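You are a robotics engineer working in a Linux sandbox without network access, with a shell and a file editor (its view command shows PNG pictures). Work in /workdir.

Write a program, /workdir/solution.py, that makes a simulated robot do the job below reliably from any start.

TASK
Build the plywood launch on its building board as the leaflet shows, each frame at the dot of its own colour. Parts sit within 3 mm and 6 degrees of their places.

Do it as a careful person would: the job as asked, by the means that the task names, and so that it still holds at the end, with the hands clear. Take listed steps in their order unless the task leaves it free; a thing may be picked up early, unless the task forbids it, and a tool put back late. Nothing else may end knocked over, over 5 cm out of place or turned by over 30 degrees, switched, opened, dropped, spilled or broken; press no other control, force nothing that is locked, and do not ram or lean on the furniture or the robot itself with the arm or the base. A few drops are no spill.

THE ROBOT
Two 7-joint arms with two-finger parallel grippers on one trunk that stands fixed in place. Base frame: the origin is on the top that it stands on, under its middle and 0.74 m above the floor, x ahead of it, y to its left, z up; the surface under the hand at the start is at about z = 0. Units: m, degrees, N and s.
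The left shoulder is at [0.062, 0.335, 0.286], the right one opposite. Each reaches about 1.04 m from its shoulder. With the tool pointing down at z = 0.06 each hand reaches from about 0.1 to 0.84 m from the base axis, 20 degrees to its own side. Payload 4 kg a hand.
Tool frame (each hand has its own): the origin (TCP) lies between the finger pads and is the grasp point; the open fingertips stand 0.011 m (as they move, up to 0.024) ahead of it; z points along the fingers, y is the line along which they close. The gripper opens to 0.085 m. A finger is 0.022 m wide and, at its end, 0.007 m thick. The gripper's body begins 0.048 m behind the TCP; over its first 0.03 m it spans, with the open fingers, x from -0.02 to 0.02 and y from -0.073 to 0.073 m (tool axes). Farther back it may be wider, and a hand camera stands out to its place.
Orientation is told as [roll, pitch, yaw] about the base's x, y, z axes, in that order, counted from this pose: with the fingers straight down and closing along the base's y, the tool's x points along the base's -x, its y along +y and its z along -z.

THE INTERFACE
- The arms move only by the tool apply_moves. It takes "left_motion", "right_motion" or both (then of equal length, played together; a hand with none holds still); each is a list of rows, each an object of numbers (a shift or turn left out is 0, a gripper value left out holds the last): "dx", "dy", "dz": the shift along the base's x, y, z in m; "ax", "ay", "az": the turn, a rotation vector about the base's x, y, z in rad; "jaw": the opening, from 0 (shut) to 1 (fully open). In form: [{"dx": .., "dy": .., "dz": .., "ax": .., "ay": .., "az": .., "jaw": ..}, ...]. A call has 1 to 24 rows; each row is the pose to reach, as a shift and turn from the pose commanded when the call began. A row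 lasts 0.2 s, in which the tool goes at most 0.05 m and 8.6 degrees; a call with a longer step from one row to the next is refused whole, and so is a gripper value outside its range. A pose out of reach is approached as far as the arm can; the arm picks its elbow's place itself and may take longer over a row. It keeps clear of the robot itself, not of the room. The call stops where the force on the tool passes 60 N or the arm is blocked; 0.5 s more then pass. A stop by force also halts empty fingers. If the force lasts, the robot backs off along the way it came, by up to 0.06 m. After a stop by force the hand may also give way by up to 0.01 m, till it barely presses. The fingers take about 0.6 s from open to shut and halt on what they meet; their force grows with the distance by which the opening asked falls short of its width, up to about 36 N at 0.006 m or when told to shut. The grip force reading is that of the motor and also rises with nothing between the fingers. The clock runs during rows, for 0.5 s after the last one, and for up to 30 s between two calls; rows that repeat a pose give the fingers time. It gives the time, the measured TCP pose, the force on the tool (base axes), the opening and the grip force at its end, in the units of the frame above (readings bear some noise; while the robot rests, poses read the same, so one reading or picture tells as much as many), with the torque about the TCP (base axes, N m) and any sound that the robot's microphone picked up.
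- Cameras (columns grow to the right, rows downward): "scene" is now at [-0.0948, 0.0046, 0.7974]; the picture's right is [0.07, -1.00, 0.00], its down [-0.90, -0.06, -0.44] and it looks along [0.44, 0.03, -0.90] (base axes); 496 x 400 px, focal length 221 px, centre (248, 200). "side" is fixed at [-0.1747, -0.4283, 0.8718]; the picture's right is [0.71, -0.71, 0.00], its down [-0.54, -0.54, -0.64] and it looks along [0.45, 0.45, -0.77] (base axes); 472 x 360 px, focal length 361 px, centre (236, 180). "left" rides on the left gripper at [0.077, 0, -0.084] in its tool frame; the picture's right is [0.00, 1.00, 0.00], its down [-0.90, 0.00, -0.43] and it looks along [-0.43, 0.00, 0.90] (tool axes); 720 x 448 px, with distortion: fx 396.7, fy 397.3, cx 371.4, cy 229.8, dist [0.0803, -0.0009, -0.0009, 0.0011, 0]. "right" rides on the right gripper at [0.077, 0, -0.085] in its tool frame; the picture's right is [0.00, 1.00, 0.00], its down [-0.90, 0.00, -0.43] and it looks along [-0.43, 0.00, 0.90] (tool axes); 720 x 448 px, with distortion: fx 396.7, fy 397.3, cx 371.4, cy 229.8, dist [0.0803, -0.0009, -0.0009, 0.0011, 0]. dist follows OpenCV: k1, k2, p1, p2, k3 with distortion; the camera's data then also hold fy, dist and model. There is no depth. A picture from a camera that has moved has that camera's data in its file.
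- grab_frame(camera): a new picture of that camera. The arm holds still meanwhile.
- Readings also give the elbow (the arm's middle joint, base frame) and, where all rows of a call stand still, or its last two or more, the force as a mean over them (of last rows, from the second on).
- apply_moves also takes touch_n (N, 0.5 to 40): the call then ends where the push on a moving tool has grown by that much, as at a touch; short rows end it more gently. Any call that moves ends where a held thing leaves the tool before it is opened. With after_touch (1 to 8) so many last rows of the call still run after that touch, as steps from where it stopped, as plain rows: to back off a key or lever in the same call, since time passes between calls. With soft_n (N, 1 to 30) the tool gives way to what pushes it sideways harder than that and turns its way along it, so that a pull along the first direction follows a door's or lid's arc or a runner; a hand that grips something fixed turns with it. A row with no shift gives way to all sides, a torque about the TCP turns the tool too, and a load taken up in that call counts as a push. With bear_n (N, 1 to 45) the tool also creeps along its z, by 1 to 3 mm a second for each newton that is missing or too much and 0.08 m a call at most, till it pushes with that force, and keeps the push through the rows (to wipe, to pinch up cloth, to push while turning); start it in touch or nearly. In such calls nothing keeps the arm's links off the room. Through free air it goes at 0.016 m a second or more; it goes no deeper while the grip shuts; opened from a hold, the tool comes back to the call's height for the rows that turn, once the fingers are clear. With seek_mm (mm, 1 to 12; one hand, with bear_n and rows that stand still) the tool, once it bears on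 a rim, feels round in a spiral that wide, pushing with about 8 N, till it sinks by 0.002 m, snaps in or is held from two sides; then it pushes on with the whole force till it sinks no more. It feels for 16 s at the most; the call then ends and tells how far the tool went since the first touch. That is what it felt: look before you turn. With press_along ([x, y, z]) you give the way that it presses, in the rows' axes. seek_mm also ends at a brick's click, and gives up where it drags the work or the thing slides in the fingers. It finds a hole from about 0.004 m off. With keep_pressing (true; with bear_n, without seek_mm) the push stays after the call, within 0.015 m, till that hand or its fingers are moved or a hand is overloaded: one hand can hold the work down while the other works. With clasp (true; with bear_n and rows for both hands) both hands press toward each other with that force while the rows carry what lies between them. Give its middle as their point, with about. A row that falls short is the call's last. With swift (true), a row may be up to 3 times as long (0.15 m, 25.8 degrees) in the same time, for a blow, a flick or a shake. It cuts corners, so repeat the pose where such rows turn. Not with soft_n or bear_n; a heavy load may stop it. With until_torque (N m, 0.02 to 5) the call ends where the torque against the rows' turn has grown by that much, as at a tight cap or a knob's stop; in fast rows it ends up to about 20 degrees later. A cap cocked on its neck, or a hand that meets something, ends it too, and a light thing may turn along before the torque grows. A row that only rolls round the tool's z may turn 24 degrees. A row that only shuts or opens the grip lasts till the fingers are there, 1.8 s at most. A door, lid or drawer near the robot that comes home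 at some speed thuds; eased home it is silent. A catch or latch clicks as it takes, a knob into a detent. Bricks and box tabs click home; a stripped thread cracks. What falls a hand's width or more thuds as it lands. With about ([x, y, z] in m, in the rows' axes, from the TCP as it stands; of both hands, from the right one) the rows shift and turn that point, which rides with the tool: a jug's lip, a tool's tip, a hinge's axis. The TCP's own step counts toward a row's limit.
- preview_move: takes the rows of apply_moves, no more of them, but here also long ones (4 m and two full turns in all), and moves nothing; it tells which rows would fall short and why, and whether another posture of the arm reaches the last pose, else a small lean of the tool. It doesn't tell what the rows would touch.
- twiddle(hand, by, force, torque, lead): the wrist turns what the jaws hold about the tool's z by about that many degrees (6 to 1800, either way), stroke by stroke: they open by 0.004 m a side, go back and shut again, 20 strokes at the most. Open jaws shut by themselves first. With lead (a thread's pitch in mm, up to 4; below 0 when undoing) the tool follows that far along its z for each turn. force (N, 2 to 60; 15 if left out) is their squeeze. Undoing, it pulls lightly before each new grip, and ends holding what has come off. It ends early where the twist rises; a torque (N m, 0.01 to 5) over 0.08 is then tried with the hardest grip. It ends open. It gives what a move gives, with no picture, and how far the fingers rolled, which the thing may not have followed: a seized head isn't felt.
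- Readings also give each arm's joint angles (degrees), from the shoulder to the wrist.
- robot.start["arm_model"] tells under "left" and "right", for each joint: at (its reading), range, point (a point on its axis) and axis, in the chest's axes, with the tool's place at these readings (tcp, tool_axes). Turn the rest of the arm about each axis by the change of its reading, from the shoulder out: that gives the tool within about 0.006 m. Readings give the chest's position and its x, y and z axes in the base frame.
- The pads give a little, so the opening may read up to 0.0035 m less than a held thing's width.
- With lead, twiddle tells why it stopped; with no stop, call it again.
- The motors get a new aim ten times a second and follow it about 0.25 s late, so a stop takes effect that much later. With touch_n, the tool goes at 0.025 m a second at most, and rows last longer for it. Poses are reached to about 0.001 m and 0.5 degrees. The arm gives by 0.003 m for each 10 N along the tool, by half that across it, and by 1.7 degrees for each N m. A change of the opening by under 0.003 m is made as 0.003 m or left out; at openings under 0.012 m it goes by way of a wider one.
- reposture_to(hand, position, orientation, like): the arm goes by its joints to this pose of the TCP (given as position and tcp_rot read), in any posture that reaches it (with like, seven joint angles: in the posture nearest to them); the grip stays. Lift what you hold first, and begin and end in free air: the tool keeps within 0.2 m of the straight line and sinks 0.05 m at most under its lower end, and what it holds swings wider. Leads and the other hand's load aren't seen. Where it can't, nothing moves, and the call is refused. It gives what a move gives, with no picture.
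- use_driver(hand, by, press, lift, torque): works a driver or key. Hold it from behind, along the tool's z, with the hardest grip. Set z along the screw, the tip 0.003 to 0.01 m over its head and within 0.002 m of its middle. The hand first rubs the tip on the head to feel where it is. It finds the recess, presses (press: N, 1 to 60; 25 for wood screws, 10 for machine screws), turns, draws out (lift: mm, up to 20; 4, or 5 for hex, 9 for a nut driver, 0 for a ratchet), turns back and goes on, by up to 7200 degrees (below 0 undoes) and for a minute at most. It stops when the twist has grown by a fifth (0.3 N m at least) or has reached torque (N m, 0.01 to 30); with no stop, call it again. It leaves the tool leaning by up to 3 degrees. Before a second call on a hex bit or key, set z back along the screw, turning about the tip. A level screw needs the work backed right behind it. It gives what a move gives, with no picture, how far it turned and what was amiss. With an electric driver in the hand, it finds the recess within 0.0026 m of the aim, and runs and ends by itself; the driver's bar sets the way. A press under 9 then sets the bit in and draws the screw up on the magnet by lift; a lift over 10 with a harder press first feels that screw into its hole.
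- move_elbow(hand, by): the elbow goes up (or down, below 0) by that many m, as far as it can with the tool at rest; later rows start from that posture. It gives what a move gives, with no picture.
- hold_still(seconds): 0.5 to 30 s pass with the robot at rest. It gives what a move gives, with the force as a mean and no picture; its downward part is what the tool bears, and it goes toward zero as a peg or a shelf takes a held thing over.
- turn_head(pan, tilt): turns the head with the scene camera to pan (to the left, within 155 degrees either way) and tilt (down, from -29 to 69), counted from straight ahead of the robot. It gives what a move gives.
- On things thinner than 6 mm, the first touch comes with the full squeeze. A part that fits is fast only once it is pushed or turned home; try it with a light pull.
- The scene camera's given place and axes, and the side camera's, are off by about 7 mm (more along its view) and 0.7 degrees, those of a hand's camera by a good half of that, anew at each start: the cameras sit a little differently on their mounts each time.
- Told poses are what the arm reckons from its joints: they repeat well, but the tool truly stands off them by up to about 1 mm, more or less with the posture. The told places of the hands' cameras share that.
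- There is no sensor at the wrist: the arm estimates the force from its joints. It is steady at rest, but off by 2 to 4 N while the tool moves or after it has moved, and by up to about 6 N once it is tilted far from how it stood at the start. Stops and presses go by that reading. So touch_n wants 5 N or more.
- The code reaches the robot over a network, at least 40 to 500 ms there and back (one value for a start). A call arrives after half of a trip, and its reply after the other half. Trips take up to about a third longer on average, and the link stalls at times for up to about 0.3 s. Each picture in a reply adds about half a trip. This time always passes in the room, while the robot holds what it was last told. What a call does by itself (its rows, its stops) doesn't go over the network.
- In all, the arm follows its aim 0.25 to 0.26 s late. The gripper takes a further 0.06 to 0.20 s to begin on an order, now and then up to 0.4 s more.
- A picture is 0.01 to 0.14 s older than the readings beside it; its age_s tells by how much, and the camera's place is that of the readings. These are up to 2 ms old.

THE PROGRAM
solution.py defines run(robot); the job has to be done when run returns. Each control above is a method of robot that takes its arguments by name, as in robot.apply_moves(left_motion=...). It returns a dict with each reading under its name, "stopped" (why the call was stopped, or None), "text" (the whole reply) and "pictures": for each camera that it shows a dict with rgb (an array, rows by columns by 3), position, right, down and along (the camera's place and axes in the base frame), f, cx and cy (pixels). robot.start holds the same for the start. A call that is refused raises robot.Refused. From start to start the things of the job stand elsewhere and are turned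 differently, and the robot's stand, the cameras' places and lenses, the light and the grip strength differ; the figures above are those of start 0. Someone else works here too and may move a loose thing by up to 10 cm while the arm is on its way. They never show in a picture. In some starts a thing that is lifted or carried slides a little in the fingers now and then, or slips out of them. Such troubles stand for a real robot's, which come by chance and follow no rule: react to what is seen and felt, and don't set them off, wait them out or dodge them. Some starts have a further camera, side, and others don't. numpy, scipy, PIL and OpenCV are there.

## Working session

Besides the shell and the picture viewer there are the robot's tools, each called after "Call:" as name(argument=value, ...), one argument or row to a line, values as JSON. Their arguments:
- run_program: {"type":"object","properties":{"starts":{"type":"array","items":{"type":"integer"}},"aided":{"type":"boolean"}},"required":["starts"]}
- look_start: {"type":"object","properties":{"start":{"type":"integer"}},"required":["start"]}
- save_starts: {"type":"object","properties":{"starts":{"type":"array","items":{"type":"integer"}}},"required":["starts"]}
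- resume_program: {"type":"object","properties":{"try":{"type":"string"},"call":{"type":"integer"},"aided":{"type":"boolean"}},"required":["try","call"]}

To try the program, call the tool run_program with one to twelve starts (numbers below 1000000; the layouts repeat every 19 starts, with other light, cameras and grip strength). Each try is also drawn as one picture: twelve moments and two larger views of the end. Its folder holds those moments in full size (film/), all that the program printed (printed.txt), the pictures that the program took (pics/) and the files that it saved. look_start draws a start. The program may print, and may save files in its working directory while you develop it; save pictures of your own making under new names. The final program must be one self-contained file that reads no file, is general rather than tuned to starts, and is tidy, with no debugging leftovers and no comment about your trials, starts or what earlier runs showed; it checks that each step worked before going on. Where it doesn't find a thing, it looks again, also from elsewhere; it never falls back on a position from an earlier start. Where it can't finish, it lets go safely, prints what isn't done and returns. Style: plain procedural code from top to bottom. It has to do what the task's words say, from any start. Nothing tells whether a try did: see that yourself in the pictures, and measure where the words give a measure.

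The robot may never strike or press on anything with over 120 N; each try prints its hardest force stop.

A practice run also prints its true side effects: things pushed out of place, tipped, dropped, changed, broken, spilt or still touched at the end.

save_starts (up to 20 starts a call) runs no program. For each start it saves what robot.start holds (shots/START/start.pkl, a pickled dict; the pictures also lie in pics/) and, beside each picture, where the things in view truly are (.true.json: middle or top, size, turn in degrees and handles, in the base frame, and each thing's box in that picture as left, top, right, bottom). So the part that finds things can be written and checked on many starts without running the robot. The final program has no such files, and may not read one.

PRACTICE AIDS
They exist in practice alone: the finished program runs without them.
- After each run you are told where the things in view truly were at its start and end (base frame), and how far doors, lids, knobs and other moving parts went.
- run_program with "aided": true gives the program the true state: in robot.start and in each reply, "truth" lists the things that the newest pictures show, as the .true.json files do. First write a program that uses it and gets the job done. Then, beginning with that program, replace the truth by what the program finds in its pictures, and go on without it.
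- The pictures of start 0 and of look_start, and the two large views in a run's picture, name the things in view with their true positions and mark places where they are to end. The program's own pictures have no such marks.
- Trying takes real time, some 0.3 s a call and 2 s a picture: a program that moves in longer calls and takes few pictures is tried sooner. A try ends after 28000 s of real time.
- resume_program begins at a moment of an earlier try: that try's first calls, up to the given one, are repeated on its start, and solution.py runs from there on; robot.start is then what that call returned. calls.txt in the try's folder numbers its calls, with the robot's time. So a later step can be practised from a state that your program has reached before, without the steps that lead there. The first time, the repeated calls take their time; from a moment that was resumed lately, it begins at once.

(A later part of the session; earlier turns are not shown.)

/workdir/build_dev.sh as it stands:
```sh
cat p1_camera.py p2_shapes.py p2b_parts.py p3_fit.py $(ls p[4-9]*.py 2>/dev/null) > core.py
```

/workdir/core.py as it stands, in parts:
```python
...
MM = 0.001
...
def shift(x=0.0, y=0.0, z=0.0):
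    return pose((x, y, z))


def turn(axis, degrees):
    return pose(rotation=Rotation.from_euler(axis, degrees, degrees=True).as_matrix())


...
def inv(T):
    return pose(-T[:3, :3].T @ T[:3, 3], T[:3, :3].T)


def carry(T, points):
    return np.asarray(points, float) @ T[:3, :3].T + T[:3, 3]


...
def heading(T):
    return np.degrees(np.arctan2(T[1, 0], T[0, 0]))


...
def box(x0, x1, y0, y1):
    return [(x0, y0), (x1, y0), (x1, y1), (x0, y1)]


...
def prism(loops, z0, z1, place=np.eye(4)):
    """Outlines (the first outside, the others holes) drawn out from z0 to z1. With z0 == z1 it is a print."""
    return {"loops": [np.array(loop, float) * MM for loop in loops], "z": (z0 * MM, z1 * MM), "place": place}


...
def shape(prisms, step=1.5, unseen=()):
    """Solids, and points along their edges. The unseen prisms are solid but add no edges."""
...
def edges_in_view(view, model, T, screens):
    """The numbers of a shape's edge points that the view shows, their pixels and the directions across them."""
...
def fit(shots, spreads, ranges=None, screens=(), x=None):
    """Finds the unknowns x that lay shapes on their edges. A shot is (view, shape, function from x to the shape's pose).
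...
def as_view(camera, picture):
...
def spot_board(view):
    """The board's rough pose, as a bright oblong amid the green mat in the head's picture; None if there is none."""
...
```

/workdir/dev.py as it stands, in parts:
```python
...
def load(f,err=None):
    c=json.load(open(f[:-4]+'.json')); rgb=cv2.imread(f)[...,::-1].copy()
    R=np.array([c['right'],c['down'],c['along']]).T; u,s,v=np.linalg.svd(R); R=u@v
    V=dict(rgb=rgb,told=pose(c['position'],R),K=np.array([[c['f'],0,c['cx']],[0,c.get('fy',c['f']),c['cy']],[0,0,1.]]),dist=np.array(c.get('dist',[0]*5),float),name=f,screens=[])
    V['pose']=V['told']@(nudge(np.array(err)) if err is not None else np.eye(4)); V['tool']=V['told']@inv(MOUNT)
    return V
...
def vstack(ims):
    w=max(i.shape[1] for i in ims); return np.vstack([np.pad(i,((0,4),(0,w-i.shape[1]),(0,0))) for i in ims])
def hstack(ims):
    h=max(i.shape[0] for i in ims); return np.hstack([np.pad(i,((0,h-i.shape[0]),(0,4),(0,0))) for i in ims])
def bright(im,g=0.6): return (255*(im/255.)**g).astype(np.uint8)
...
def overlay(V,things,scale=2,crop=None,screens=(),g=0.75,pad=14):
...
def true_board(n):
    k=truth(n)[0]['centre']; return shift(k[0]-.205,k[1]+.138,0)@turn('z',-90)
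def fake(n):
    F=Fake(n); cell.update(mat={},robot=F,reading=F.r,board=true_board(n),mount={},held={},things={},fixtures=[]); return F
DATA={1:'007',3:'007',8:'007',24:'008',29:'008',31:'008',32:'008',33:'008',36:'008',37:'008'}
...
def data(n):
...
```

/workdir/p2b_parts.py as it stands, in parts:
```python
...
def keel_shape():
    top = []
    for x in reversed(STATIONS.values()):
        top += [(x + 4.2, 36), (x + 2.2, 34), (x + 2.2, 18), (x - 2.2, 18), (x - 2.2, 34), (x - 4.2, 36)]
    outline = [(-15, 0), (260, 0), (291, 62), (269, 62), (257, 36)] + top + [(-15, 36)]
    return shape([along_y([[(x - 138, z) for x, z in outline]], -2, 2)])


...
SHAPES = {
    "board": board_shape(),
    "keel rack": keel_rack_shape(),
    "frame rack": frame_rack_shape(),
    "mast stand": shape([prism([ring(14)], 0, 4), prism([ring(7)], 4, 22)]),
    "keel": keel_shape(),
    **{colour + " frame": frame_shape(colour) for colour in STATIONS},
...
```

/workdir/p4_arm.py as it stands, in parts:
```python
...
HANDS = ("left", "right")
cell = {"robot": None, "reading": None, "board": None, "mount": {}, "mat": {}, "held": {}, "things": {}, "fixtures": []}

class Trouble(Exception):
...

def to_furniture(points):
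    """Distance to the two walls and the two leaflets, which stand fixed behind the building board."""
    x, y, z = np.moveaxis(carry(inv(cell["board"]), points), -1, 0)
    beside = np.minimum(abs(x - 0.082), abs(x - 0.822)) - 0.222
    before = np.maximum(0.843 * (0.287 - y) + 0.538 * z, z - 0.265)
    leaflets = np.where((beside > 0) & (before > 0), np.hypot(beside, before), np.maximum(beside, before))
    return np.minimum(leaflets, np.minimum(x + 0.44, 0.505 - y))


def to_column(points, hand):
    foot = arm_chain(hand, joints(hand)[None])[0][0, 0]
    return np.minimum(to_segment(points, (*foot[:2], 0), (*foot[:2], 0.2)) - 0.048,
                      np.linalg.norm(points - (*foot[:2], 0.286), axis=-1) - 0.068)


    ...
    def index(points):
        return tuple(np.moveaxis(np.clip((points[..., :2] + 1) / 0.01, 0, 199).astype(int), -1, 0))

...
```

```bash
cd /workdir && cat p5_see.py p6_find.py m_survey.py dev.py t3.py t5.py
```

```text
# ---------------------------------------------------------------- pictures

def as_view(camera, picture):
    u, _, v = np.linalg.svd(np.array([picture["right"], picture["down"], picture["along"]], float).T)
    view = {"camera": camera, "rgb": np.ascontiguousarray(picture["rgb"], np.uint8), "told": pose(picture["position"], u @ v),
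            "K": np.array([[picture["f"], 0, picture["cx"]], [0, picture.get("fy", picture["f"]), picture["cy"]], [0, 0, 1.0]]),
            "dist": np.array(picture.get("dist", np.zeros(5)), float), "screens": []}
    view["pose"] = view["told"] @ cell["mount"].get(camera, np.eye(4))
    return view


def blocked_pixels(view):
    """Where a hand's picture shows the robot, a wall or a leaflet instead of the bench."""
    hand, eye = view["camera"], view["pose"][:3, 3]
    h, w = view["rgb"].shape[:2]
    d = unit(rays(view, np.stack(np.meshgrid(np.arange(4, w, 8), np.arange(4, h, 8)), -1)))
    end = np.minimum(eye[2] / np.maximum(-d[:, 2], 1e-3), 1.0)
    far, hit = np.full(len(d), 0.05), end > 0.99
    for _ in range(30):
        points = eye + far[:, None] * d
        room = np.minimum(np.minimum(to_furniture(points), to_robot(points, hand)), to_column(points, hand))
        hit |= room < 0.001
        far = np.minimum(far + np.maximum(room, 0.006), end)
    mask = cv2.resize(hit.reshape(-1, len(range(4, w, 8))).astype(np.uint8), (w, h), interpolation=cv2.INTER_NEAREST)
    return grown(mask | silhouette(view, view["screens"]), 3)


def take_picture(camera):
    view = as_view(camera, cell["robot"].grab_frame(camera=camera)["pictures"][camera])
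    if camera in HANDS:
        view["tool"] = view["told"] @ inv(CAMERA_MOUNT)
        view["opening"] = opening(camera)
        view["screens"] = [(hand_shape(opening(camera)), view["tool"])]
        view["blocked"] = blocked_pixels(view)
    return view


def looking_at(point, distance, yaw, lean):
    """The tool's pose that puts the point in the middle of its camera's picture."""
    T = upright((0, 0, 0), yaw, lean)
    return pose(point - carry(T @ CAMERA_MOUNT, (0, 0, distance))) @ T


def spot_board(view):
    """The board's rough pose, as a bright oblong amid the green mat in the head's picture; None if there is none."""
    rgb = view["rgb"].astype(np.float32)
    light = np.minimum(rgb.min(2) / np.percentile(rgb.min(2), 99.5), 1)
    green = (rgb[..., 1] > 1.25 * rgb[..., 0]).astype(np.float32)
    grid = np.stack(np.meshgrid(np.arange(-0.6, 0.6, 0.003), np.arange(-0.35, 0.35, 0.003), [0.0]), -1)[:, :, 0]
    best = (0.9, None)
    for yaw in range(-130, -49, 2):
        places = carry(shift(0.33, 0, 0.012) @ turn("z", yaw), grid)
        pixels = project(view, places)
        bright, mat = sample(light, pixels), sample(green, pixels)
        merit = cv2.blur(bright - mat, (115, 41)) + (cv2.blur(mat, (127, 53)) * 127 * 53 - cv2.blur(mat, (117, 43)) * 117 * 43) / 1700
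        at = np.unravel_index(np.argmax(merit), merit.shape)
        if merit[at] > best[0]:
            best = (merit[at], pose(places[at] * [1, 1, 0]) @ turn("z", yaw) @ shift(-0.135))
    return best[1]


def calibrate(hand, views):
    """Finds how the hand's camera sits on its mount, and the board's pose, from pictures of the board."""
    board, model = cell["board"], SHAPES["board"]
    flat, share, _ = fit([(views[0], model, lambda x: board @ shift(0.135) @ nudge(np.r_[x[:3], 0, 0, x[3]]) @ shift(-0.135))],
                         [0.03, 0.03, 0.007, 0.04], [0.036, 0.036, 0.008, 0.05])
    board = board @ shift(0.135) @ nudge(np.r_[flat[:3], 0, 0, flat[3]]) @ shift(-0.135)
    seen = []
    for view in views:
        x, share, count = fit([(view, model, lambda x: board @ shift(0.135) @ nudge(x) @ shift(-0.135))],
                              [0.015] * 3 + [0.02] * 3, [0.018, 0.018, 0.006, 0, 0, 0.012])
        if share > 0.5 and count > 150:
            seen.append((view["told"], inv(view["pose"]) @ board @ shift(0.135) @ nudge(x) @ shift(-0.135), view))
    if len(seen) < 2:
        raise Trouble(f"the {hand} camera didn't see the board well")
    board = pose(board[:3, 3] * [1, 1, 0], board[:3, :3])
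    spreads = np.array([0.005] * 3 + [0.006] * 3 + [0.03, 0.03, 0.0003, 0.0005, 0.0005, 0.04])
    corners = np.array([(x, y, 0.012) for x in (-0.04, 0.31) for y in (-0.065, 0.065)])

    def misses(x):
        return np.concatenate([(carry(told @ nudge(x[:6]) @ T, corners) - carry(board @ nudge(x[6:]), corners)).ravel() / 0.0007
                               for told, T, _ in seen] + [x / spreads])

    result = least_squares(misses, np.zeros(12), x_scale=spreads)
    cell["mount"][hand] = nudge(result.x[:6])
    return board @ nudge(result.x[6:])


# ---------------------------------------------------------------- finding things

# Lowest and highest redness, blueness and lightness: logarithms, with grey at 0 and the mat's lightness at 0.
COLOURS = {
    "wood": ((0.08, -0.65, -9), (0.5, -0.1, 9)), "red": ((0.45, -0.3, -9), (9, 0.25, 9)),
    "orange": ((0.25, -9, -9), (0.8, -0.42, 9)), "yellow": ((-0.1, -9, 0), (0.25, -0.5, 9)),
    "green": ((-9, -9, 0.1), (-0.25, -0.26, 9)), "blue": ((-9, 0.22, -9), (0, 9, 9)), "purple": ((0.1, 0.22, -9), (9, 9, 9)),
    "light": ((-0.15, -0.12, -0.1), (0.12, 0.15, 9)), "grey": ((-0.17, -0.1, -0.8), (0.1, 0.15, 9)),
    "black": ((-0.22, -0.14, -9), (0.15, 0.15, 0.05)),
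}

# For a thing that stands upright: its top's colour and height (mm), and the turn after which its outline is the same.
LOOKS = {
    "keel rack": ("grey", 4, 180), "frame rack": ("grey", 4, 180), "keel": ("wood", 30, 360), "stringer": ("wood", 12, 180),
    **{colour + " frame": (colour, 62, 180) for colour in STATIONS},
    "aft deck": ("wood", 4, 360), "fore deck": ("wood", 4, 360), "roof": ("red", 10, 180), "wheelhouse": ("light", 44, 180),
    "saddle": ("light", 22, 180), "funnel": ("black", 42, 0), "bollard": ("black", 15, 0), "mast": ("light", 76, 0),
}


def tints(view):
    if "tints" not in view:
        rgb = cv2.GaussianBlur(view["rgb"].astype(np.float32), (0, 0), 0.7) + 2
        mat = (rgb[..., 1] > 1.25 * rgb[..., 0]) & (rgb[..., 1] > 1.05 * rgb[..., 2]) & (view["blocked"] == 0)
        if mat.mean() > 0.03:
            cell["mat"][view["camera"]] = np.median(rgb[mat], 0)
        r, g, b = np.moveaxis(np.log(rgb / cell["mat"][view["camera"]]), -1, 0)
        view["tints"] = np.dstack([r - g - 0.46, b - g - 0.19, g])
    return view["tints"]


def plan_view(views, colour, known, middle, reach, step, z):
    """A map from above of how much the level z shows the colour (1) or doesn't (-1), in all the views."""
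    size = tuple(8 * int(2 * r / step / 8 + 1) for r in reach)
    x, y = np.meshgrid(*[m - r + (np.arange(n // 8) * 8 + 3.5) * step for m, r, n in zip(middle, reach, size)])
    places = np.stack([x, y, np.full(x.shape, z)], -1)
    total, weight, least = np.zeros(size[::-1]), np.zeros(size[::-1]), np.ones(size[::-1])
    for view, taken in zip(views, known):
        pixels = cv2.resize(project(view, places).astype(np.float32), size)
        both = np.dstack([np.where(cv2.inRange(tints(view), *COLOURS[colour]), 1, -1) * (taken == 0), taken == 0]).astype(np.float32)
        shows, seen = np.moveaxis(cv2.remap(both, pixels, None, cv2.INTER_LINEAR), -1, 0)
        total, weight, least = total + shows, weight + seen, np.minimum(least, shows + 1 - seen)
    return (np.minimum(weight, 1) * (0.7 * total / np.maximum(weight, 1e-6) + 0.3 * least)).astype(np.float32)


def likely_places(kind, rest, views, known, middle, reach):
    """The best few (merit, pose) at which the outline of the thing, resting so, fits the colours in the views."""
    colour, top, period = LOOKS[kind]
    step = 0.003 if kind.endswith(("rack", "deck")) else 0.0015
    chart = plan_view(views, colour, known, middle, reach, step, carry(rest, (0, 0, top * MM))[2])
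    radius = np.linalg.norm(carry(rest, SHAPES[kind]["points"])[:, :2], axis=1).max()
    half = int(radius / step) + 6
    merit, yaws = np.full(chart.shape, -9.0), np.zeros(chart.shape)
    for yaw in np.linspace(0, period, 1 + int(np.radians(period) * radius / step / 2), endpoint=False):
        T = turn("z", yaw) @ rest
        fine = paint(np.zeros((6 * half + 3,) * 2, np.uint8), SHAPES[kind]["solids"][:1], lambda p: 3 * (carry(T, p)[:, :2] / step + half) + 1)
        inside, around = [cv2.resize(m.astype(np.float32), (2 * half + 1,) * 2, interpolation=cv2.INTER_AREA)
                          for m in (fine, grown(fine, 11) - grown(fine, 3))]
        match = cv2.filter2D(chart, -1, 0.6 * inside / inside.sum() - 0.4 * around / around.sum(), borderType=cv2.BORDER_CONSTANT)
        yaws[match > merit] = yaw
        merit = np.maximum(merit, match)
    peaks = np.argwhere((merit == cv2.dilate(merit, np.ones((15, 15)))) & (merit > 0.3))
    return [(merit[r, c], shift(*(middle[:2] - reach + step * np.array([c, r]))) @ turn("z", yaws[r, c]) @ rest) for r, c in peaks]


def settle(kind, T, views, screens, ranges):
    """A resting thing's pose, fitted to its edges, and the share of them that the views show."""
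    model = SHAPES[kind]
    views = [view for view in views if len(edges_in_view(view, model, T, screens)[0]) > 20]
    if not views:
        return T, 0.0
    spreads = np.maximum(ranges, [0, 0, 0.0004, 0.003, 0.003, 1e-6])
    level = pose(T[:3, 3]) @ turn("z", heading(T))

    def place(x):
        return level @ nudge(x) @ inv(level) @ T

    x, share, _ = fit([(view, model, place) for view in views], spreads, ranges, screens)
    return place(x), share


def leeway(kind):
    """How far a thing may lie from a first guess, along and about its axes."""
    if kind == "stringer":
        return np.array([0.012, 0.003, 0.007, 0, 0.06, 0.02])
    return np.array([0.005, 0.005, 0, 0, 0, 0.04 if LOOKS[kind][2] else 0])


def find(kind, views, rests, others, middle, reach):
    """Looks for a thing in the pictures, within reach (x, y) of the middle; gives (merit, pose) for each likely place."""
    masked = others + (cell["fixtures"] if LOOKS[kind][0] in ("light", "grey", "black") else [])
    known = [view["blocked"] | grown(silhouette(view, masked), 1) for view in views]
    places = [place for rest in rests for place in likely_places(kind, rest, views, known, middle, np.array(reach))]
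    found = []
    for merit, T in sorted(places, key=lambda place: -place[0])[:4]:
        T, share = settle(kind, T, views, others + cell["fixtures"], leeway(kind))
        found.append((merit, share, T))
    return found


VIEWS={'left':[(110,0,.28,110,5),(90,150,.40,180,20),(110,-20,.36,-100,10),(-220,-40,.42,180,10),(-230,230,.42,180,25)],
'right':[(150,0,.28,-110,5),(160,-50,.40,190,10),(190,90,.38,100,15),(440,-20,.42,180,10),(430,270,.42,180,25)]}
def run(robot):
    import pickle
    cell.update(robot=robot, reading=robot.start)
    cell["board"] = spot_board(as_view("scene", robot.start["pictures"]["scene"]))
    log = []
    try:
        park('right')
        for h in HANDS:
            for x,y,d,yaw,lean in VIEWS[h]:
                T=looking_at(carry(cell['board'],(x*MM,y*MM,0)),d,yaw,lean); q,c=best_posture(h,[T],load_of(h))
                if q is None:
                    print('skip',h,x,y); continue
                travel(h,T,q)
                V=take_picture(h); V['reading']={k:v for k,v in cell['reading'].items() if k!='pictures'}; V['planned']=q; log.append(V)
            park(h)
        V=take_picture('scene'); log.append(V)
    except Trouble as e:
        print('TROUBLE',e)
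    print('t',cell['reading']['t'])
    pickle.dump((cell['board'],log),open('log.pkl','wb'))
import json,glob,os
from core import *
from mont import mont
MOUNT=pose((0.077,0,-0.0845),np.array([[0,1,0],[-0.90183,0,-0.43209],[-0.43209,0,0.90183]]).T)
def load(f,err=None):
    c=json.load(open(f[:-4]+'.json')); rgb=cv2.imread(f)[...,::-1].copy()
    R=np.array([c['right'],c['down'],c['along']]).T; u,s,v=np.linalg.svd(R); R=u@v
    V=dict(rgb=rgb,told=pose(c['position'],R),K=np.array([[c['f'],0,c['cx']],[0,c.get('fy',c['f']),c['cy']],[0,0,1.]]),dist=np.array(c.get('dist',[0]*5),float),name=f,screens=[])
    V['pose']=V['told']@(nudge(np.array(err)) if err is not None else np.eye(4)); V['tool']=V['told']@inv(MOUNT)
    return V
def ortho(V,T,xr,yr,res=0.25,grid=10,label=True):
    """picture of plane z=0 of pose T; x to the right, y up; mm"""
    xs=np.arange(xr[0],xr[1],res)+res/2; ys=np.arange(yr[1],yr[0],-res)-res/2
    X,Y=np.meshgrid(xs,ys); P=carry(T,np.stack([X,Y,0*X],-1)*MM); px=project(V,P)
    im=cv2.remap(V['rgb'],px.astype(np.float32),None,cv2.INTER_CUBIC)[...,::-1].copy()
    if grid:
        ov=im.copy()
        for x in np.arange(np.ceil(xr[0]/grid)*grid,xr[1],grid):
            u=int(round((x-xr[0])/res)); cv2.line(ov,(u,0),(u,im.shape[0]),(255,255,0),1)
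        for y in np.arange(np.ceil(yr[0]/grid)*grid,yr[1],grid):
            v=int(round((yr[1]-y)/res)); cv2.line(ov,(0,v),(im.shape[1],v),(255,255,0),1)
        im=cv2.addWeighted(im,.7,ov,.3,0)
        st=grid*max(1,int(np.ceil(36*res/grid)))
        for x in np.arange(np.ceil(xr[0]/st)*st,xr[1],st): cv2.putText(im,'%g'%x,(int((x-xr[0])/res)+1,12),0,.38,(0,255,255),1)
        for y in np.arange(np.ceil(yr[0]/st)*st,yr[1],st): cv2.putText(im,'%g'%y,(1,int((yr[1]-y)/res)-2),0,.38,(0,255,255),1)
    return im
E4R=np.array([-0.0030068,-0.001136,0.00665,0.0059288,0.0014829,-0.0000937])  # start 0 right camera
def R4(n): return load(f'runs/004_start0/pics/{n:03d}_right.png',E4R)
def vstack(ims):
    w=max(i.shape[1] for i in ims); return np.vstack([np.pad(i,((0,4),(0,w-i.shape[1]),(0,0))) for i in ims])
def hstack(ims):
    h=max(i.shape[0] for i in ims); return np.hstack([np.pad(i,((0,h-i.shape[0]),(0,4),(0,0))) for i in ims])
def bright(im,g=0.6): return (255*(im/255.)**g).astype(np.uint8)
B0=shift(0.2395,0.2058,-0.0003)@turn('z',-89.93)
def overlay(V,things,scale=2,crop=None,screens=(),g=0.75,pad=14):
    im=cv2.resize(bright(V['rgb'][...,::-1],g),None,fx=scale,fy=scale,interpolation=cv2.INTER_CUBIC); allp=[]
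    for m,T in things:
        seen,px,ac=edges_in_view(V,m,T,[t for t in list(things)+list(screens) if t[1] is not T]); allp.append(px)
        for p in (px+.5)*scale-.5: cv2.circle(im,(int(round(p[0]*16)),int(round(p[1]*16))),int(10),(255,0,255),-1,cv2.LINE_AA,4)
    if crop=='auto':
        a=np.concatenate(allp); crop=(*np.maximum(a.min(0)-pad,0),*(a.max(0)+pad)) if len(a) else None
    if crop: im=im[int(crop[1]*scale):int(crop[3]*scale),int(crop[0]*scale):int(crop[2]*scale)]
    return im
def fit_dims(builder,par,obs,groups=None,gs=(.002,.002,.0005,.002,.002,.02),vs=(.0002,)*3+(.0005,)*3,ps=1.0,reaches=(3,3,2,2,1.3,1,1,.8),show=True):
    """builder(**par)->shape; obs=[(view,T,group)]; returns par, poses"""
    names=list(par); p0=np.array([par[k] for k in names],float); G=1+max(o[2] for o in obs); n=len(names)
    x=np.zeros(n+6*G+6*len(obs)); sp=np.r_[[ps]*n,np.tile(gs,G),np.tile(vs,len(obs))]
    offs=np.arange(-7,7.01,.25)
    def P(i,x): return obs[i][1]@nudge(x[n+6*obs[i][2]:][:6])@nudge(x[n+6*G+6*i:][:6])
    for reach in reaches:
        pp=p0+x[:n]+1.234e-4; M=builder(**dict(zip(names,pp))); Md=[builder(**dict(zip(names,pp+1e-5*e))) for e in np.eye(n)]
        J=[];F=[];W=[]
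        for i,(V,T,g) in enumerate(obs):
            seen,px,ac=edges_in_view(V,M,P(i,x),[])
            if not len(seen): continue
            st=cv2.GaussianBlur(edge_strength(V,px,ac,offs),(7,1),1.3)
            peak=(st[:,1:-1]>=st[:,:-2])&(st[:,1:-1]>st[:,2:]); b=1+np.argmax(peak*np.sqrt(st[:,1:-1])*np.exp(-.5*(offs[1:-1]/reach)**2),1)
            a_,b_,c_=[st[np.arange(len(b)),b+k] for k in(-1,0,1)]
            F.append(offs[b]+.25*np.clip((a_-c_)/np.minimum(2*(a_-2*b_+c_),-1e-6),-.5,.5)); W.append(peak.any(1)*b_**2/(b_**2+16))
            j=np.zeros((len(seen),len(x)))
            for k in range(n):
                if len(Md[k]['points'])==len(M['points']): j[:,k]=((project(V,carry(P(i,x),Md[k]['points'][seen]))-px)*ac).sum(1)/1e-5
            for k in list(range(n+6*g,n+6*g+6))+list(range(n+6*G+6*i,n+6*G+6*i+6)):
                d=np.zeros(len(x)); d[k]=1e-6; j[:,k]=((project(V,carry(P(i,x+d),M['points'][seen]))-px)*ac).sum(1)/1e-6
            J.append(j)
        J=np.concatenate(J);F=np.concatenate(F);W=np.concatenate(W); s=np.zeros(len(x))
        for _ in range(8):
            w=W/(1+((F-J@s)/(.6*reach))**2); H=J.T@(J*w[:,None])+np.diag(sp**-2.); s=np.linalg.solve(H,J.T@(w*F)-x/sp**2)
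        x=x+s
    sd=np.sqrt(np.diag(np.linalg.inv(H)))
    out=dict(zip(names,p0+x[:n]))
    if show:
        print(' '.join('%s=%.2f(%.2f)'%(k,out[k],sd[i]) for i,k in enumerate(names)),'| inl %.2f'%np.mean((abs(F-J@s)<1)&(W>.3)))
        print(' groups',[np.round(x[n+6*g:][:6]*1e3,1).tolist() for g in range(G)])
    return out,[P(i,x) for i in range(len(obs))]
E4L=np.array([-0.00067, 0.00087, -0.0066, -0.00041, -0.00243, 0.00033])
def L4(n): return load(f'runs/004_start0/pics/{n:03d}_left.png',E4L)
import pickle
class Fake:
    class Refused(Exception): pass
    def __init__(s,n):
        s.start=pickle.load(open(f'shots/{n}/start.pkl','rb')); s.r=dict(s.start); s.log=[]
    def reposture_to(s,hand,position,orientation,like):
        s.log.append((hand,'repost',np.round(position,3).tolist(),np.round(orientation).tolist(),np.round(like).tolist()))
        s.r=dict(s.r); s.r[hand+'_position']=position; s.r[hand+'_tcp_rot']=orientation; s.r[hand+'_joint angles']=like; return s.r
    def apply_moves(s,**k):
        hand=[h for h in HANDS if h+'_motion' in k][0]; row=k[hand+'_motion'][-1]; T=tool_pose(hand); s.r=dict(s.r)
        g=lambda a:[row.get(c,0) for c in a]
        T=pose(T[:3,3]+g(('dx','dy','dz')),Rotation.from_rotvec(g(('ax','ay','az'))).as_matrix()@T[:3,:3])
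        s.r[hand+'_joint angles']=reach(hand,[joints(hand)],T)[0][0].tolist(); s.r[hand+'_position']=T[:3,3].tolist()
        s.r[hand+'_tcp_rot']=Rotation.from_matrix(T[:3,:3]@TOOL_DOWN[:3,:3]).as_euler('xyz',degrees=True).tolist()
        if 'jaw' in row: s.r[hand+'_opening']=row['jaw']*.085
        s.log.append((hand,'move',np.round(T[:3,3],3).tolist())); return s.r
def truth(n):
    return json.load(open(f'shots/{n%19}/pics/000_scene.true.json'))['things']
def true_board(n):
    k=truth(n)[0]['centre']; return shift(k[0]-.205,k[1]+.138,0)@turn('z',-90)
def fake(n):
    F=Fake(n); cell.update(mat={},robot=F,reading=F.r,board=true_board(n),mount={},held={},things={},fixtures=[]); return F
DATA={1:'007',3:'007',8:'007',24:'008',29:'008',31:'008',32:'008',33:'008',36:'008',37:'008'}
KIND={'plywood keel':'keel','ballast saddle':'saddle','deck stringer':'stringer','wheelhouse roof':'roof','ship funnel':'funnel'}
def true_things(n):
    out=[]
    for t in truth(n):
        k=KIND.get(t['name'],t['name'].replace(' dot','')); out.append((k,shift(t['centre'][0],t['centre'][1],t['foot_top_z'][0])@turn('z',t['yaw'])))
    return out
def data(n):
    f=f'cache/{n}.pkl'; F=fake(n%19)
    if not os.path.exists(f):
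        os.makedirs('cache',exist_ok=True)
        B,log=pickle.load(open(f'runs/{DATA[n]}_start{n}/log.pkl','rb')); cell['board']=B; log=log[:10]
        for h,ids in (('left',[1,0,2] if n<19 else [2,0,1]),('right',[6,5,7] if n<19 else [7,5,6])):
            cell['board']=calibrate(h,[log[i] for i in ids])
        for V in log:
            V['pose']=V['told']@cell['mount'][V['camera']]; V.pop('slopes',None); cell['reading']=V['reading']; V['screens']=[(hand_shape(V['opening']),V['tool'])]; V['blocked']=blocked_pixels(V)
        pickle.dump((cell['board'],cell['mount'],log),open(f,'wb'))
    cell['board'],cell['mount'],log=pickle.load(open(f,'rb'))
    return log
from dev import *
import time,sys
np.set_printoptions(suppress=True,linewidth=200)
for n in map(int,sys.argv[1:]):
    log=data(n); B=cell['board']; cell['fixtures']=[(SHAPES['board'],B)]; th=true_things(n); others=[]; t=time.time(); line=[]
    for kind,z in [('frame rack',0),('keel rack',0),('keel',4)]+[(c+' frame',4) for c in STATIONS]+[('mast',4),('aft deck',0),('fore deck',0),('roof',0),('wheelhouse',0),('funnel',0),('stringer',4),('stringer',4),('saddle',0),('saddle',0),('bollard',0),('bollard',0)]:
        mid=carry(B,(.09,.08,0)); R=np.array([.42,.53])
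        if kind=='keel': mid=cell['fixtures'][2][1][:3,3]; R=np.array([.18,.18])
        if kind.endswith('frame'): mid=cell['fixtures'][1][1][:3,3]; R=np.array([.13,.13])
        f=find(kind,log,[shift(z=z*MM)],others,mid,R)
        f.sort(key=lambda a:-a[0]*a[1])
        e='';bad=True
        if f:
            T=f[0][2]; c=[six_of(inv(b)@T) for a,b in th if a==kind]
            e=(min(c,key=lambda s:np.linalg.norm(s[:3]))*[1e3,1e3,1e3,57.3,57.3,57.3]).round(1) if c else (carry(inv(B),T[:3,3])*1e3).round(0)
            bad=c and np.linalg.norm(e[:3])>2.5
            if 'rack' in kind: cell['fixtures'].append((SHAPES[kind],T))
            else: others.append((SHAPES[kind],T))
            if kind=='mast': cell['fixtures'].append((SHAPES['mast stand'],pose(T[:3,3]*[1,1,0])))
            nxt=[a for a in f[1:] if difference(a[2],T)[0]>.01]
            line.append('%s %.2f/%.2f'%(kind[:5],*f[0][:2])+(' (%.2f/%.2f %s)'%(*nxt[0][:2],(carry(inv(B),nxt[0][2][:3,3])*1e3).round(0)[:2]) if nxt and nxt[0][0]*nxt[0][1]>.25 and not(kind in('stringer','saddle','bollard') and sum(l.startswith(kind[:5]) for l in line)==0) else ''))
        if bad: print('  BAD',n,'%-12s'%kind,' '.join('%.2f/%.2f'%a[:2] for a in f).ljust(40),e)
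    print(n,'%.0fs'%(time.time()-t),'; '.join(line))
from dev import *
def leaf(w,d,h,b=8,t=30):
    L=np.hypot(d,h); P=turn('x',np.degrees(np.arctan2(h,d)))
    return shape([prism([box(-w,w,0,L)],0,0,P)],4)
obs=[];M=leaf(212,167,262)
for g,(n,x,y) in enumerate(((29,15,287),(32,77.5,279),(33,84.5,279.4),(36,70,249.6))):
    log=data(n); B=cell['board']; T=B@shift(x*MM,y*MM)
    obs+=[(V,T,g) for V in log if len(edges_in_view(V,M,T,[])[0])>40]
for i in (4,7,9): obs.append((load(f'runs/003_start0/pics/{i:03d}_right.png',E4R),B0@shift(.0825,.288),4)); obs[-1][0]['screens']=[(hand_shape(.085),obs[-1][0]['tool'])]
p,Ts=fit_dims(leaf,dict(w=212,d=167,h=262),obs,gs=(.005,.005,.0001,1e-4,1e-4,.01),vs=(.0004,)*3+(1e-3,)*3,ps=5,reaches=(5,5,4,3,3,2,1.3,1))
P=turn('x',np.degrees(np.arctan2(p['h'],p['d'])))
cv2.imwrite('view/a.png',hstack([ortho(obs[-3][0],Ts[-3]@P,(-240,240),(-20,330),.6,20),overlay(obs[1][0],[(leaf(**p),Ts[1])],1.3)]))
```

View /workdir/start0/pics/000_side.png

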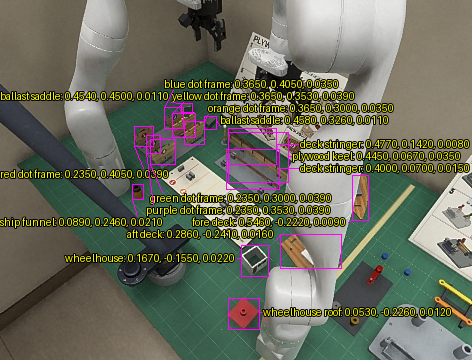

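```bash
cd /workdir && cat mont.py && ls runs runs/008_start32 runs/008_start32/pics | head -70 && python3 -c "
from dev import *
log=data(32)
ims=[bright(V['rgb'][...,::-1],.8) for V in log]
ims=[cv2.resize(i,None,fx=.62,fy=.62,interpolation=cv2.INTER_AREA) for i in ims]
cv2.imwrite('view/a.png',vstack([hstack(ims[i:i+4]) for i in (0,4,8)]))
"
```

```text
import sys, cv2, numpy as np
def mont(files,out,cols,scale=1.0,crop=None):
    ims=[]
    for f in files:
        im=cv2.imread(f) if isinstance(f,str) else f
        if crop: im=im[crop[1]:crop[3],crop[0]:crop[2]]
        im=cv2.resize(im,None,fx=scale,fy=scale,interpolation=cv2.INTER_CUBIC if scale>=1 else cv2.INTER_AREA)
        ims.append(im)
    h=max(i.shape[0] for i in ims); w=max(i.shape[1] for i in ims)
    rows=(len(ims)+cols-1)//cols
    M=np.zeros((rows*h,cols*w,3),np.uint8)
    for k,i in enumerate(ims):
        M[k//cols*h:k//cols*h+i.shape[0],k%cols*w:k%cols*w+i.shape[1]]=i
    cv2.imwrite(out,M)
runs:
002_start1
003_start0
004_start0
005_start0
006_start1
006_start2
006_start3
007_start1
007_start3
007_start8
008_start24
008_start29
008_start31
008_start32
008_start33
008_start36
008_start37

runs/008_start32:
calls.txt
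film
film.png
log.pkl
pics
printed.txt
solution.py

runs/008_start32/pics:
000_left.json
000_left.png
000_right.json
000_right.png
000_scene.json
000_scene.png
000_side.json
000_side.png
005_left.json
005_left.png
007_left.json
007_left.png
010_left.json
010_left.png
013_left.json
013_left.png
015_left.json
015_left.png
020_right.json
020_right.png
023_right.json
023_right.png
025_right.json
025_right.png
028_right.json
028_right.png
030_right.json
030_right.png
033_scene.json
033_scene.png
```

View /workdir/view/a.png

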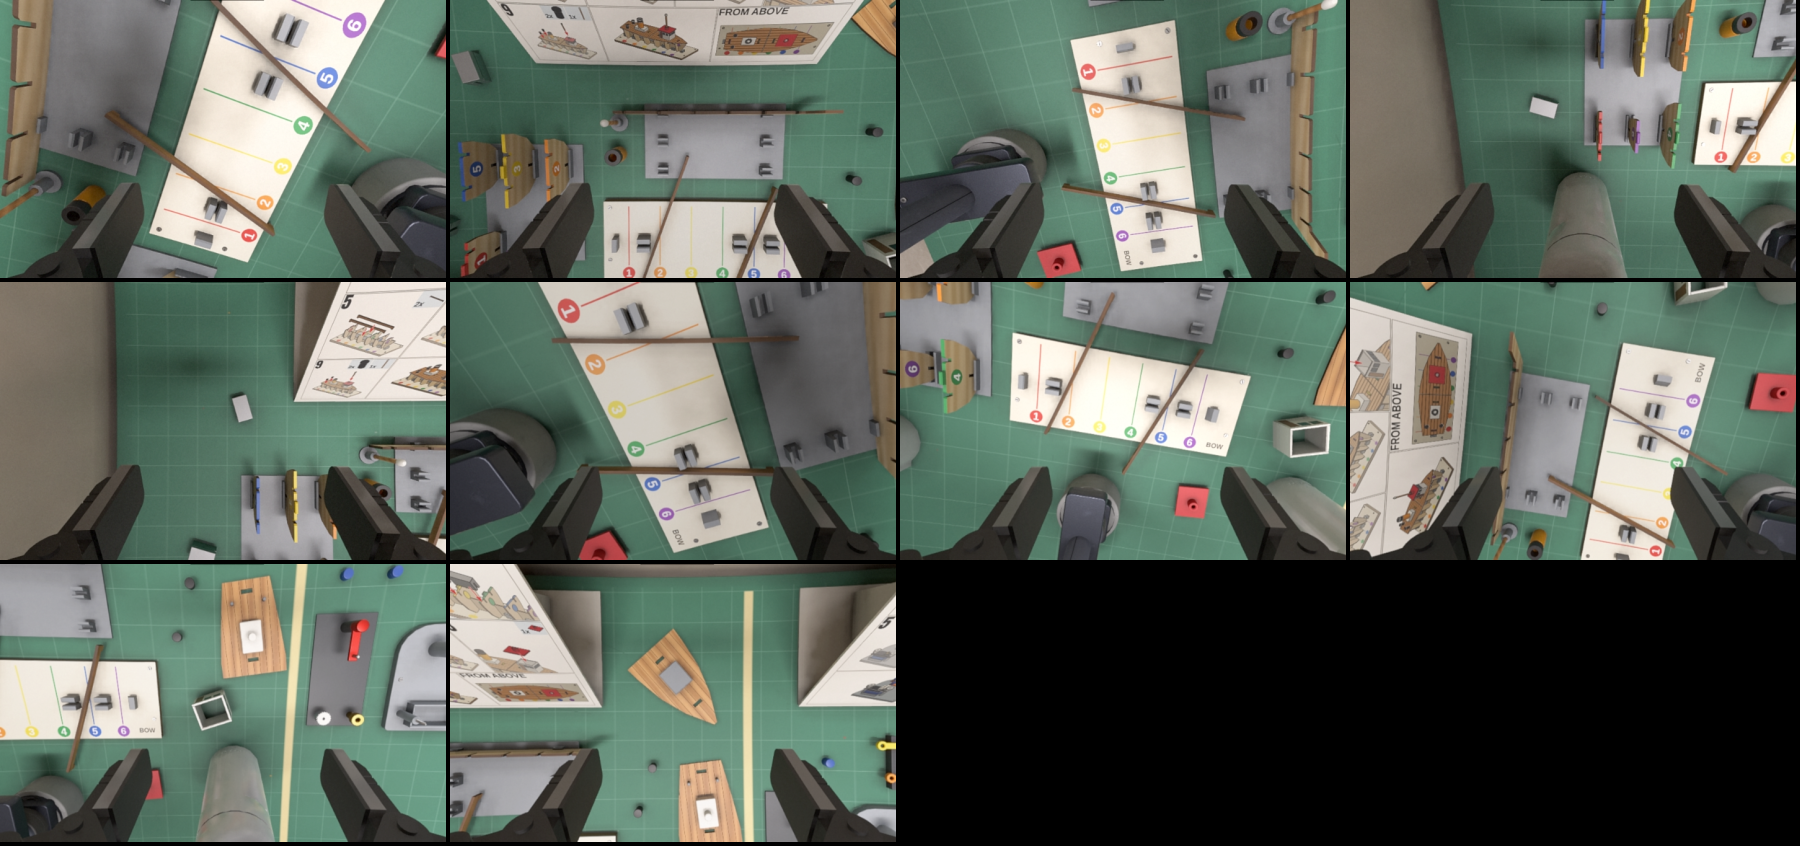

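```bash
cd /workdir && python3 - <<'EOF'
import re
s=open('p4_arm.py').read()
a=s.index('def to_furniture(points):'); b=s.index('def to_column(')
s=s[:a]+'''def to_furniture(points):
    """Distance to the two walls and to the leaflets that stand behind the building board."""
    x, y, z = np.moveaxis(carry(inv(cell["board"]), points), -1, 0)
    room = np.minimum(x + 0.44, 0.505 - y)
    for middle, foot in cell["leaflets"]:
        beside = abs(x - middle) - 0.214
        before = np.maximum(0.867 * (foot - 0.003 - y) + 0.498 * z, z - 0.268)
        room = np.minimum(room, np.where((beside > 0) & (before > 0), np.hypot(beside, before), np.maximum(beside, before)))
    return room


'''+s[b:]
s=s.replace('"things": {}, "fixtures": []}','"things": {}, "fixtures": [], "leaflets": []}')
open('p4_arm.py','w').write(s)
s=open('p2b_parts.py').read()
s=s.replace('''    "keel": keel_shape(),''','''    "leaflet": shape([prism([box(-210, 210, 0, 305.5)], 0, 0, turn("x", 60.2))], 4),
    "next kit": shape([prism([box(553, 760, -52, 142)], 0, 15), prism([box(600, 642, 55, 135)], 0, 70),
                       prism([box(566, 658, -50, -14)], 0, 45), prism([box(590, 760, 170, 205)], 0, 20)], 6),
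    "keel": keel_shape(),''')
open('p2b_parts.py','w').write(s)
s=open('dev.py').read()
s=s.replace("held={},things={},fixtures=[]); return F","held={},things={},fixtures=[],leaflets=[(.082,.287),(.822,.275)]); return F")
open('dev.py','w').write(s)
EOF
sh build_dev.sh; cat > t6.py <<'EOF'
from dev import *
M=SHAPES['leaflet']
for n in DATA:
    log=data(n); B=cell['board']; st=cell['robot'].start
    B0_,lg=pickle.load(open(f'runs/{DATA[n]}_start{n}/log.pkl','rb'))
    V=as_view('scene',st['pictures']['scene'])
    out=[]
    x,s,c=fit([(V,M,lambda x:B@shift(.05,.27)@shift(*x))],[.05,.05],[.09,.06]); out.append((np.round((x+[.05,.27])*1e3),round(s,2),c))
    x,s,c=fit([(v,M,lambda x:B@shift(.05,.27)@shift(*x)) for v in log],[.05,.05],[.025,.02],x=x); out.append((np.round((x+[.05,.27])*1e3,1),round(s,2),c))
    x,s,c=fit([(v,M,lambda x:B@shift(.822,.27)@shift(*x)) for v in log],[.05,.05],[.05,.04]); out.append((np.round((x+[.822,.27])*1e3,1),round(s,2),c))
    print(n,np.round(B[:2,3],3),out)
EOF
python3 t6.py
```

```text
1 [0.29  0.255] [(array([ 44., 284.]), 0.8, 362), (array([ 58.2, 284.2]), 0.55, 421), (array([826.3, 278.4]), 1.0, 92)]
3 [0.291 0.055] [(array([ 38., 273.]), 0.77, 362), (array([ 64.9, 276.4]), 0.33, 439), (array([824.9, 277.4]), 1.0, 82)]
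8 [0.241 0.005] [(array([ 62., 262.]), 0.83, 362), (array([ 75.1, 279.4]), 0.62, 405), (array([825.3, 277.2]), 1.0, 83)]
24 [0.29  0.055] [(array([ 42., 283.]), 0.83, 362), (array([ 66.6, 279.2]), 0.61, 513), (array([826.5, 277.2]), 1.0, 98)]
29 [0.289 0.155] [(array([ 12., 285.]), 0.83, 362), (array([ 12.4, 286.8]), 0.66, 412), (array([825.8, 276.7]), 1.0, 87)]
31 [0.19  0.055] [(array([ 92., 290.]), 0.67, 362), (array([103.3, 282. ]), 0.45, 441), (array([825.8, 276.9]), 1.0, 96)]
32 [0.189 0.104] [(array([ 63., 281.]), 0.83, 362), (array([ 75.3, 278.5]), 0.66, 458), (array([827.2, 275.7]), 1.0, 88)]
33 [0.19  0.056] [(array([ 93., 259.]), 0.82, 362), (array([ 81.6, 279.6]), 0.5, 523), (array([826.7, 276.4]), 1.0, 96)]
36 [0.19  0.155] [(array([ 53., 256.]), 0.9, 362), (array([ 67.3, 249.2]), 0.55, 549), (array([825. , 277.7]), 1.0, 87)]
37 [0.291 0.055] [(array([ 70., 280.]), 0.85, 362), (array([ 74.3, 278.2]), 0.62, 442), (array([825.2, 277.7]), 1.0, 102)]
```

```bash
cd /workdir && cat > t6.py <<'EOF'
from dev import *
M=SHAPES['leaflet']; ims=[]
for n,(x,y) in ((3,(64.9,276.4)),(31,(103.3,282)),(33,(81.6,279.6))):
    log=data(n); B=cell['board']; T=B@shift(x*MM,y*MM)
    vs=sorted(log,key=lambda V:-len(edges_in_view(V,M,T,[])[0]))[:3]
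    ims.append(hstack([overlay(V,[(M,T)],.8) for V in vs]))
cv2.imwrite('view/a.png',vstack(ims))
EOF
python3 t6.py
```

```text
(no output)
```

View /workdir/view/a.png

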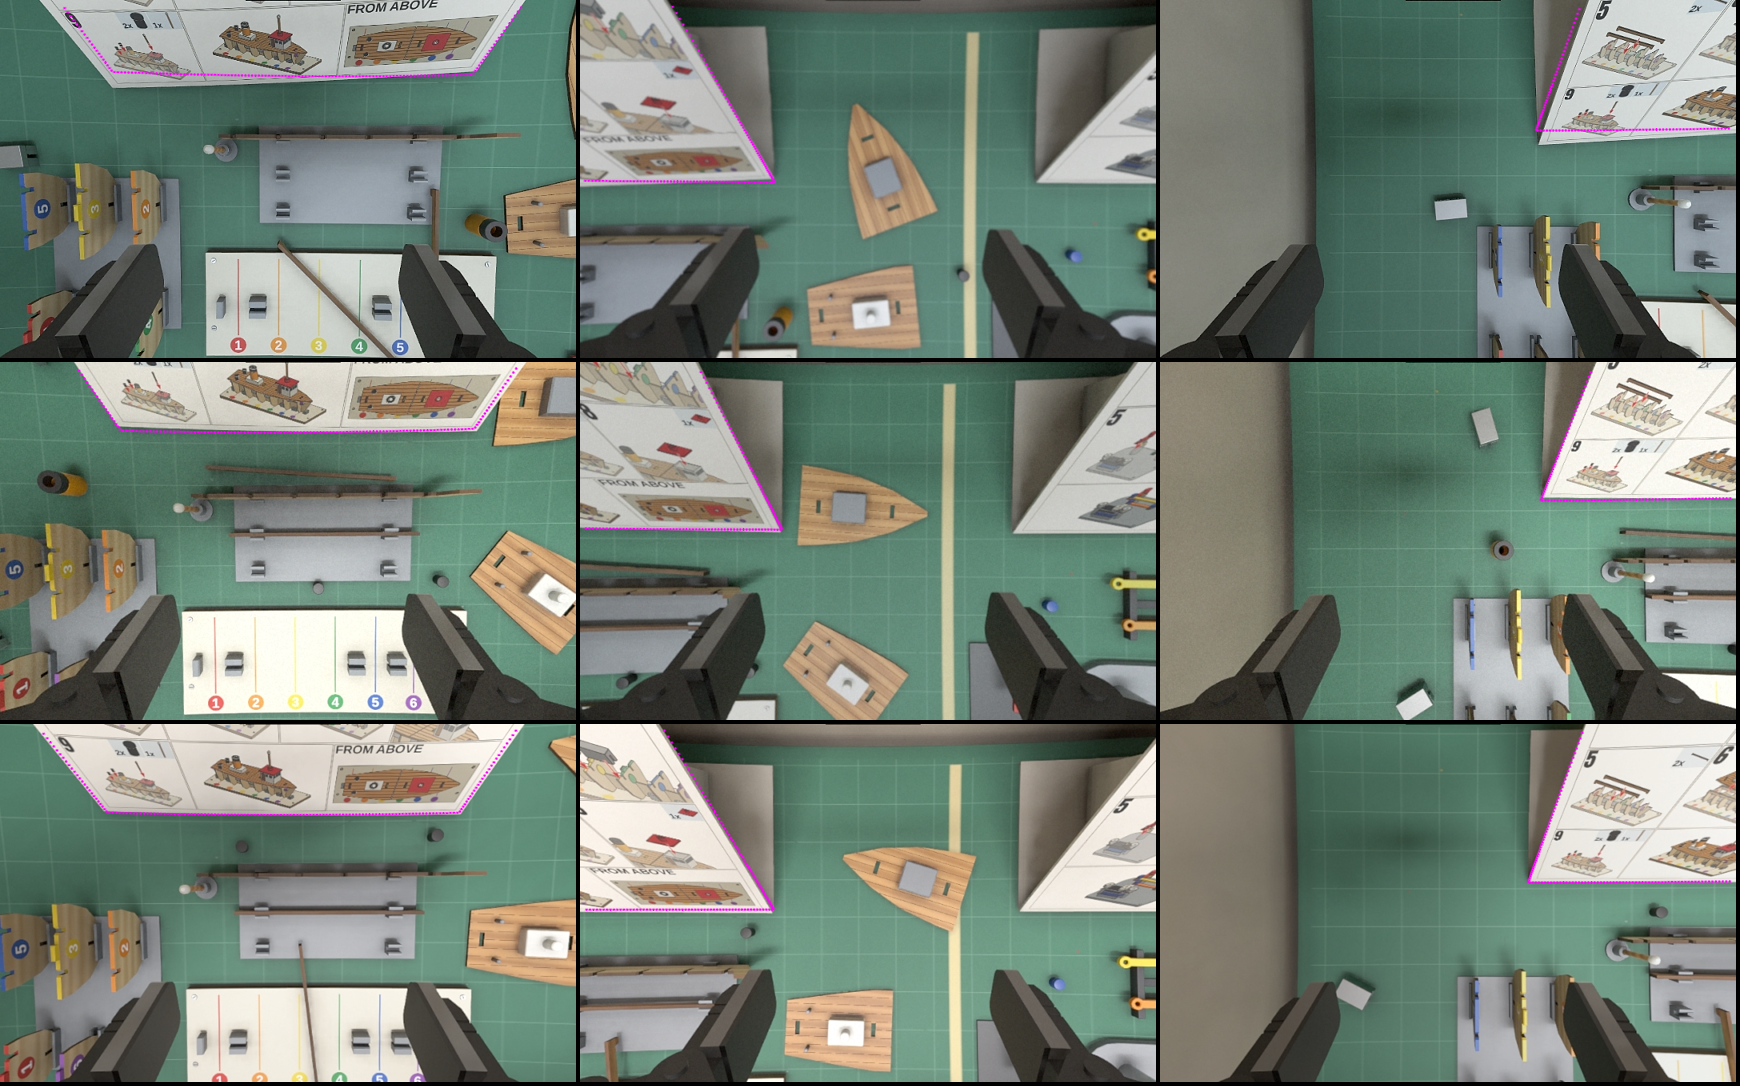

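```bash
cd /workdir && python3 - <<'EOF'
s=open('p4_arm.py').read()
a=s.index('def to_furniture(points):'); b=s.index('def to_column(')
s=s[:a]+'''def to_furniture(points):
    """Distance to the two walls and to the leaflets that stand behind the building board."""
    x, y, _ = np.moveaxis(carry(inv(cell["board"]), points), -1, 0)
    room = np.minimum(x + 0.44, 0.505 - y)
    for leaflet in cell["leaflets"]:
        x, y, z = np.moveaxis(carry(inv(leaflet), points), -1, 0)
        beside, before = abs(x) - 0.213, np.maximum(0.498 * z - 0.867 * (y + 0.003), z - 0.268)
        room = np.minimum(room, np.where((beside > 0) & (before > 0), np.hypot(beside, before), np.maximum(beside, before)))
    return room


'''+s[b:]
open('p4_arm.py','w').write(s)
s=open('dev.py').read()
s=s.replace("leaflets=[(.082,.287),(.822,.275)]); return F","leaflets=[true_board(n)@shift(.082,.287),true_board(n)@shift(.826,.277)]); return F")
open('dev.py','w').write(s)
EOF
sh build_dev.sh; cat > t6.py <<'EOF'
from dev import *
M=SHAPES['leaflet']
for n in range(19):
    F=fake(n); V=as_view('scene',F.start['pictures']['scene']); B=spot_board(V); 
    P=lambda x:B@shift(.05+x[0],.265+x[1])@turn('z',np.degrees(x[2]))
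    x,s,c=fit([(V,M,P)],[.06,.05,.1],[.1,.06,.15]); L=P(x); out=[np.round((x+[.05,.265,0])*[1e3,1e3,57.3]),round(s,2),c]
    for m in DATA:
        if m%19==n:
            log=data(m); L2=cell['board']@inv(B)@L
            x,s,c=fit([(v,M,lambda x:L2@shift(x[0],x[1])@turn('z',np.degrees(x[2]))) for v in log],[.05,.05,.1],[.03,.025,.06]); 
            T=inv(cell['board'])@L2@shift(x[0],x[1])@turn('z',np.degrees(x[2]))
            out+=['|',np.round(T[:2,3]*1e3,1),round(heading(T),1),round(s,2)]
    print(n,*out)
EOF
python3 t6.py
```

```text
0 [ 73. 288.  -1.] 0.8 362
1 [ 55. 288.   1.] 0.86 362 | [ 58.3 284.3] 0.2 0.67
2 [ 65. 266.  -0.] 0.56 362
3 [ 66. 270.   2.] 0.7 362 | [ 67.7 269.4] 3.1 0.66
4 [ 42. 270.  -3.] 0.8 362
5 [ 67. 288.  -0.] 0.83 362 | [ 66.6 279.5] 0.3 0.59
6 [ 66. 264.   0.] 0.6 362
7 [ 91. 256.   4.] 0.89 362
8 [ 72. 280.   0.] 0.83 362 | [ 75.  279.4] 0.0 0.64
9 [106. 248.   0.] 0.75 362
10 [ 17. 282.  -1.] 0.97 362 | [ 12.3 286.8] -0.2 0.7
11 [-18. 252.  -1.] 0.86 362
12 [102. 289.  -1.] 0.69 362 | [104.3 282.4] -1.1 0.69
13 [ 73. 280.  -1.] 0.85 362 | [ 75.3 278.4] -0.1 0.6
14 [ 82. 275.  -1.] 0.86 362 | [ 81.5 279.2] -0.5 0.6
15 [ 76. 277.  -1.] 0.9 362
16 [ 76. 259.  -4.] 0.81 362
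17 [ 67. 250.   0.] 0.91 362 | [ 67.6 249.7] 0.4 0.67
18 [ 73. 276.  -0.] 0.85 362 | [ 74.2 278.7] 0.3 0.61
```

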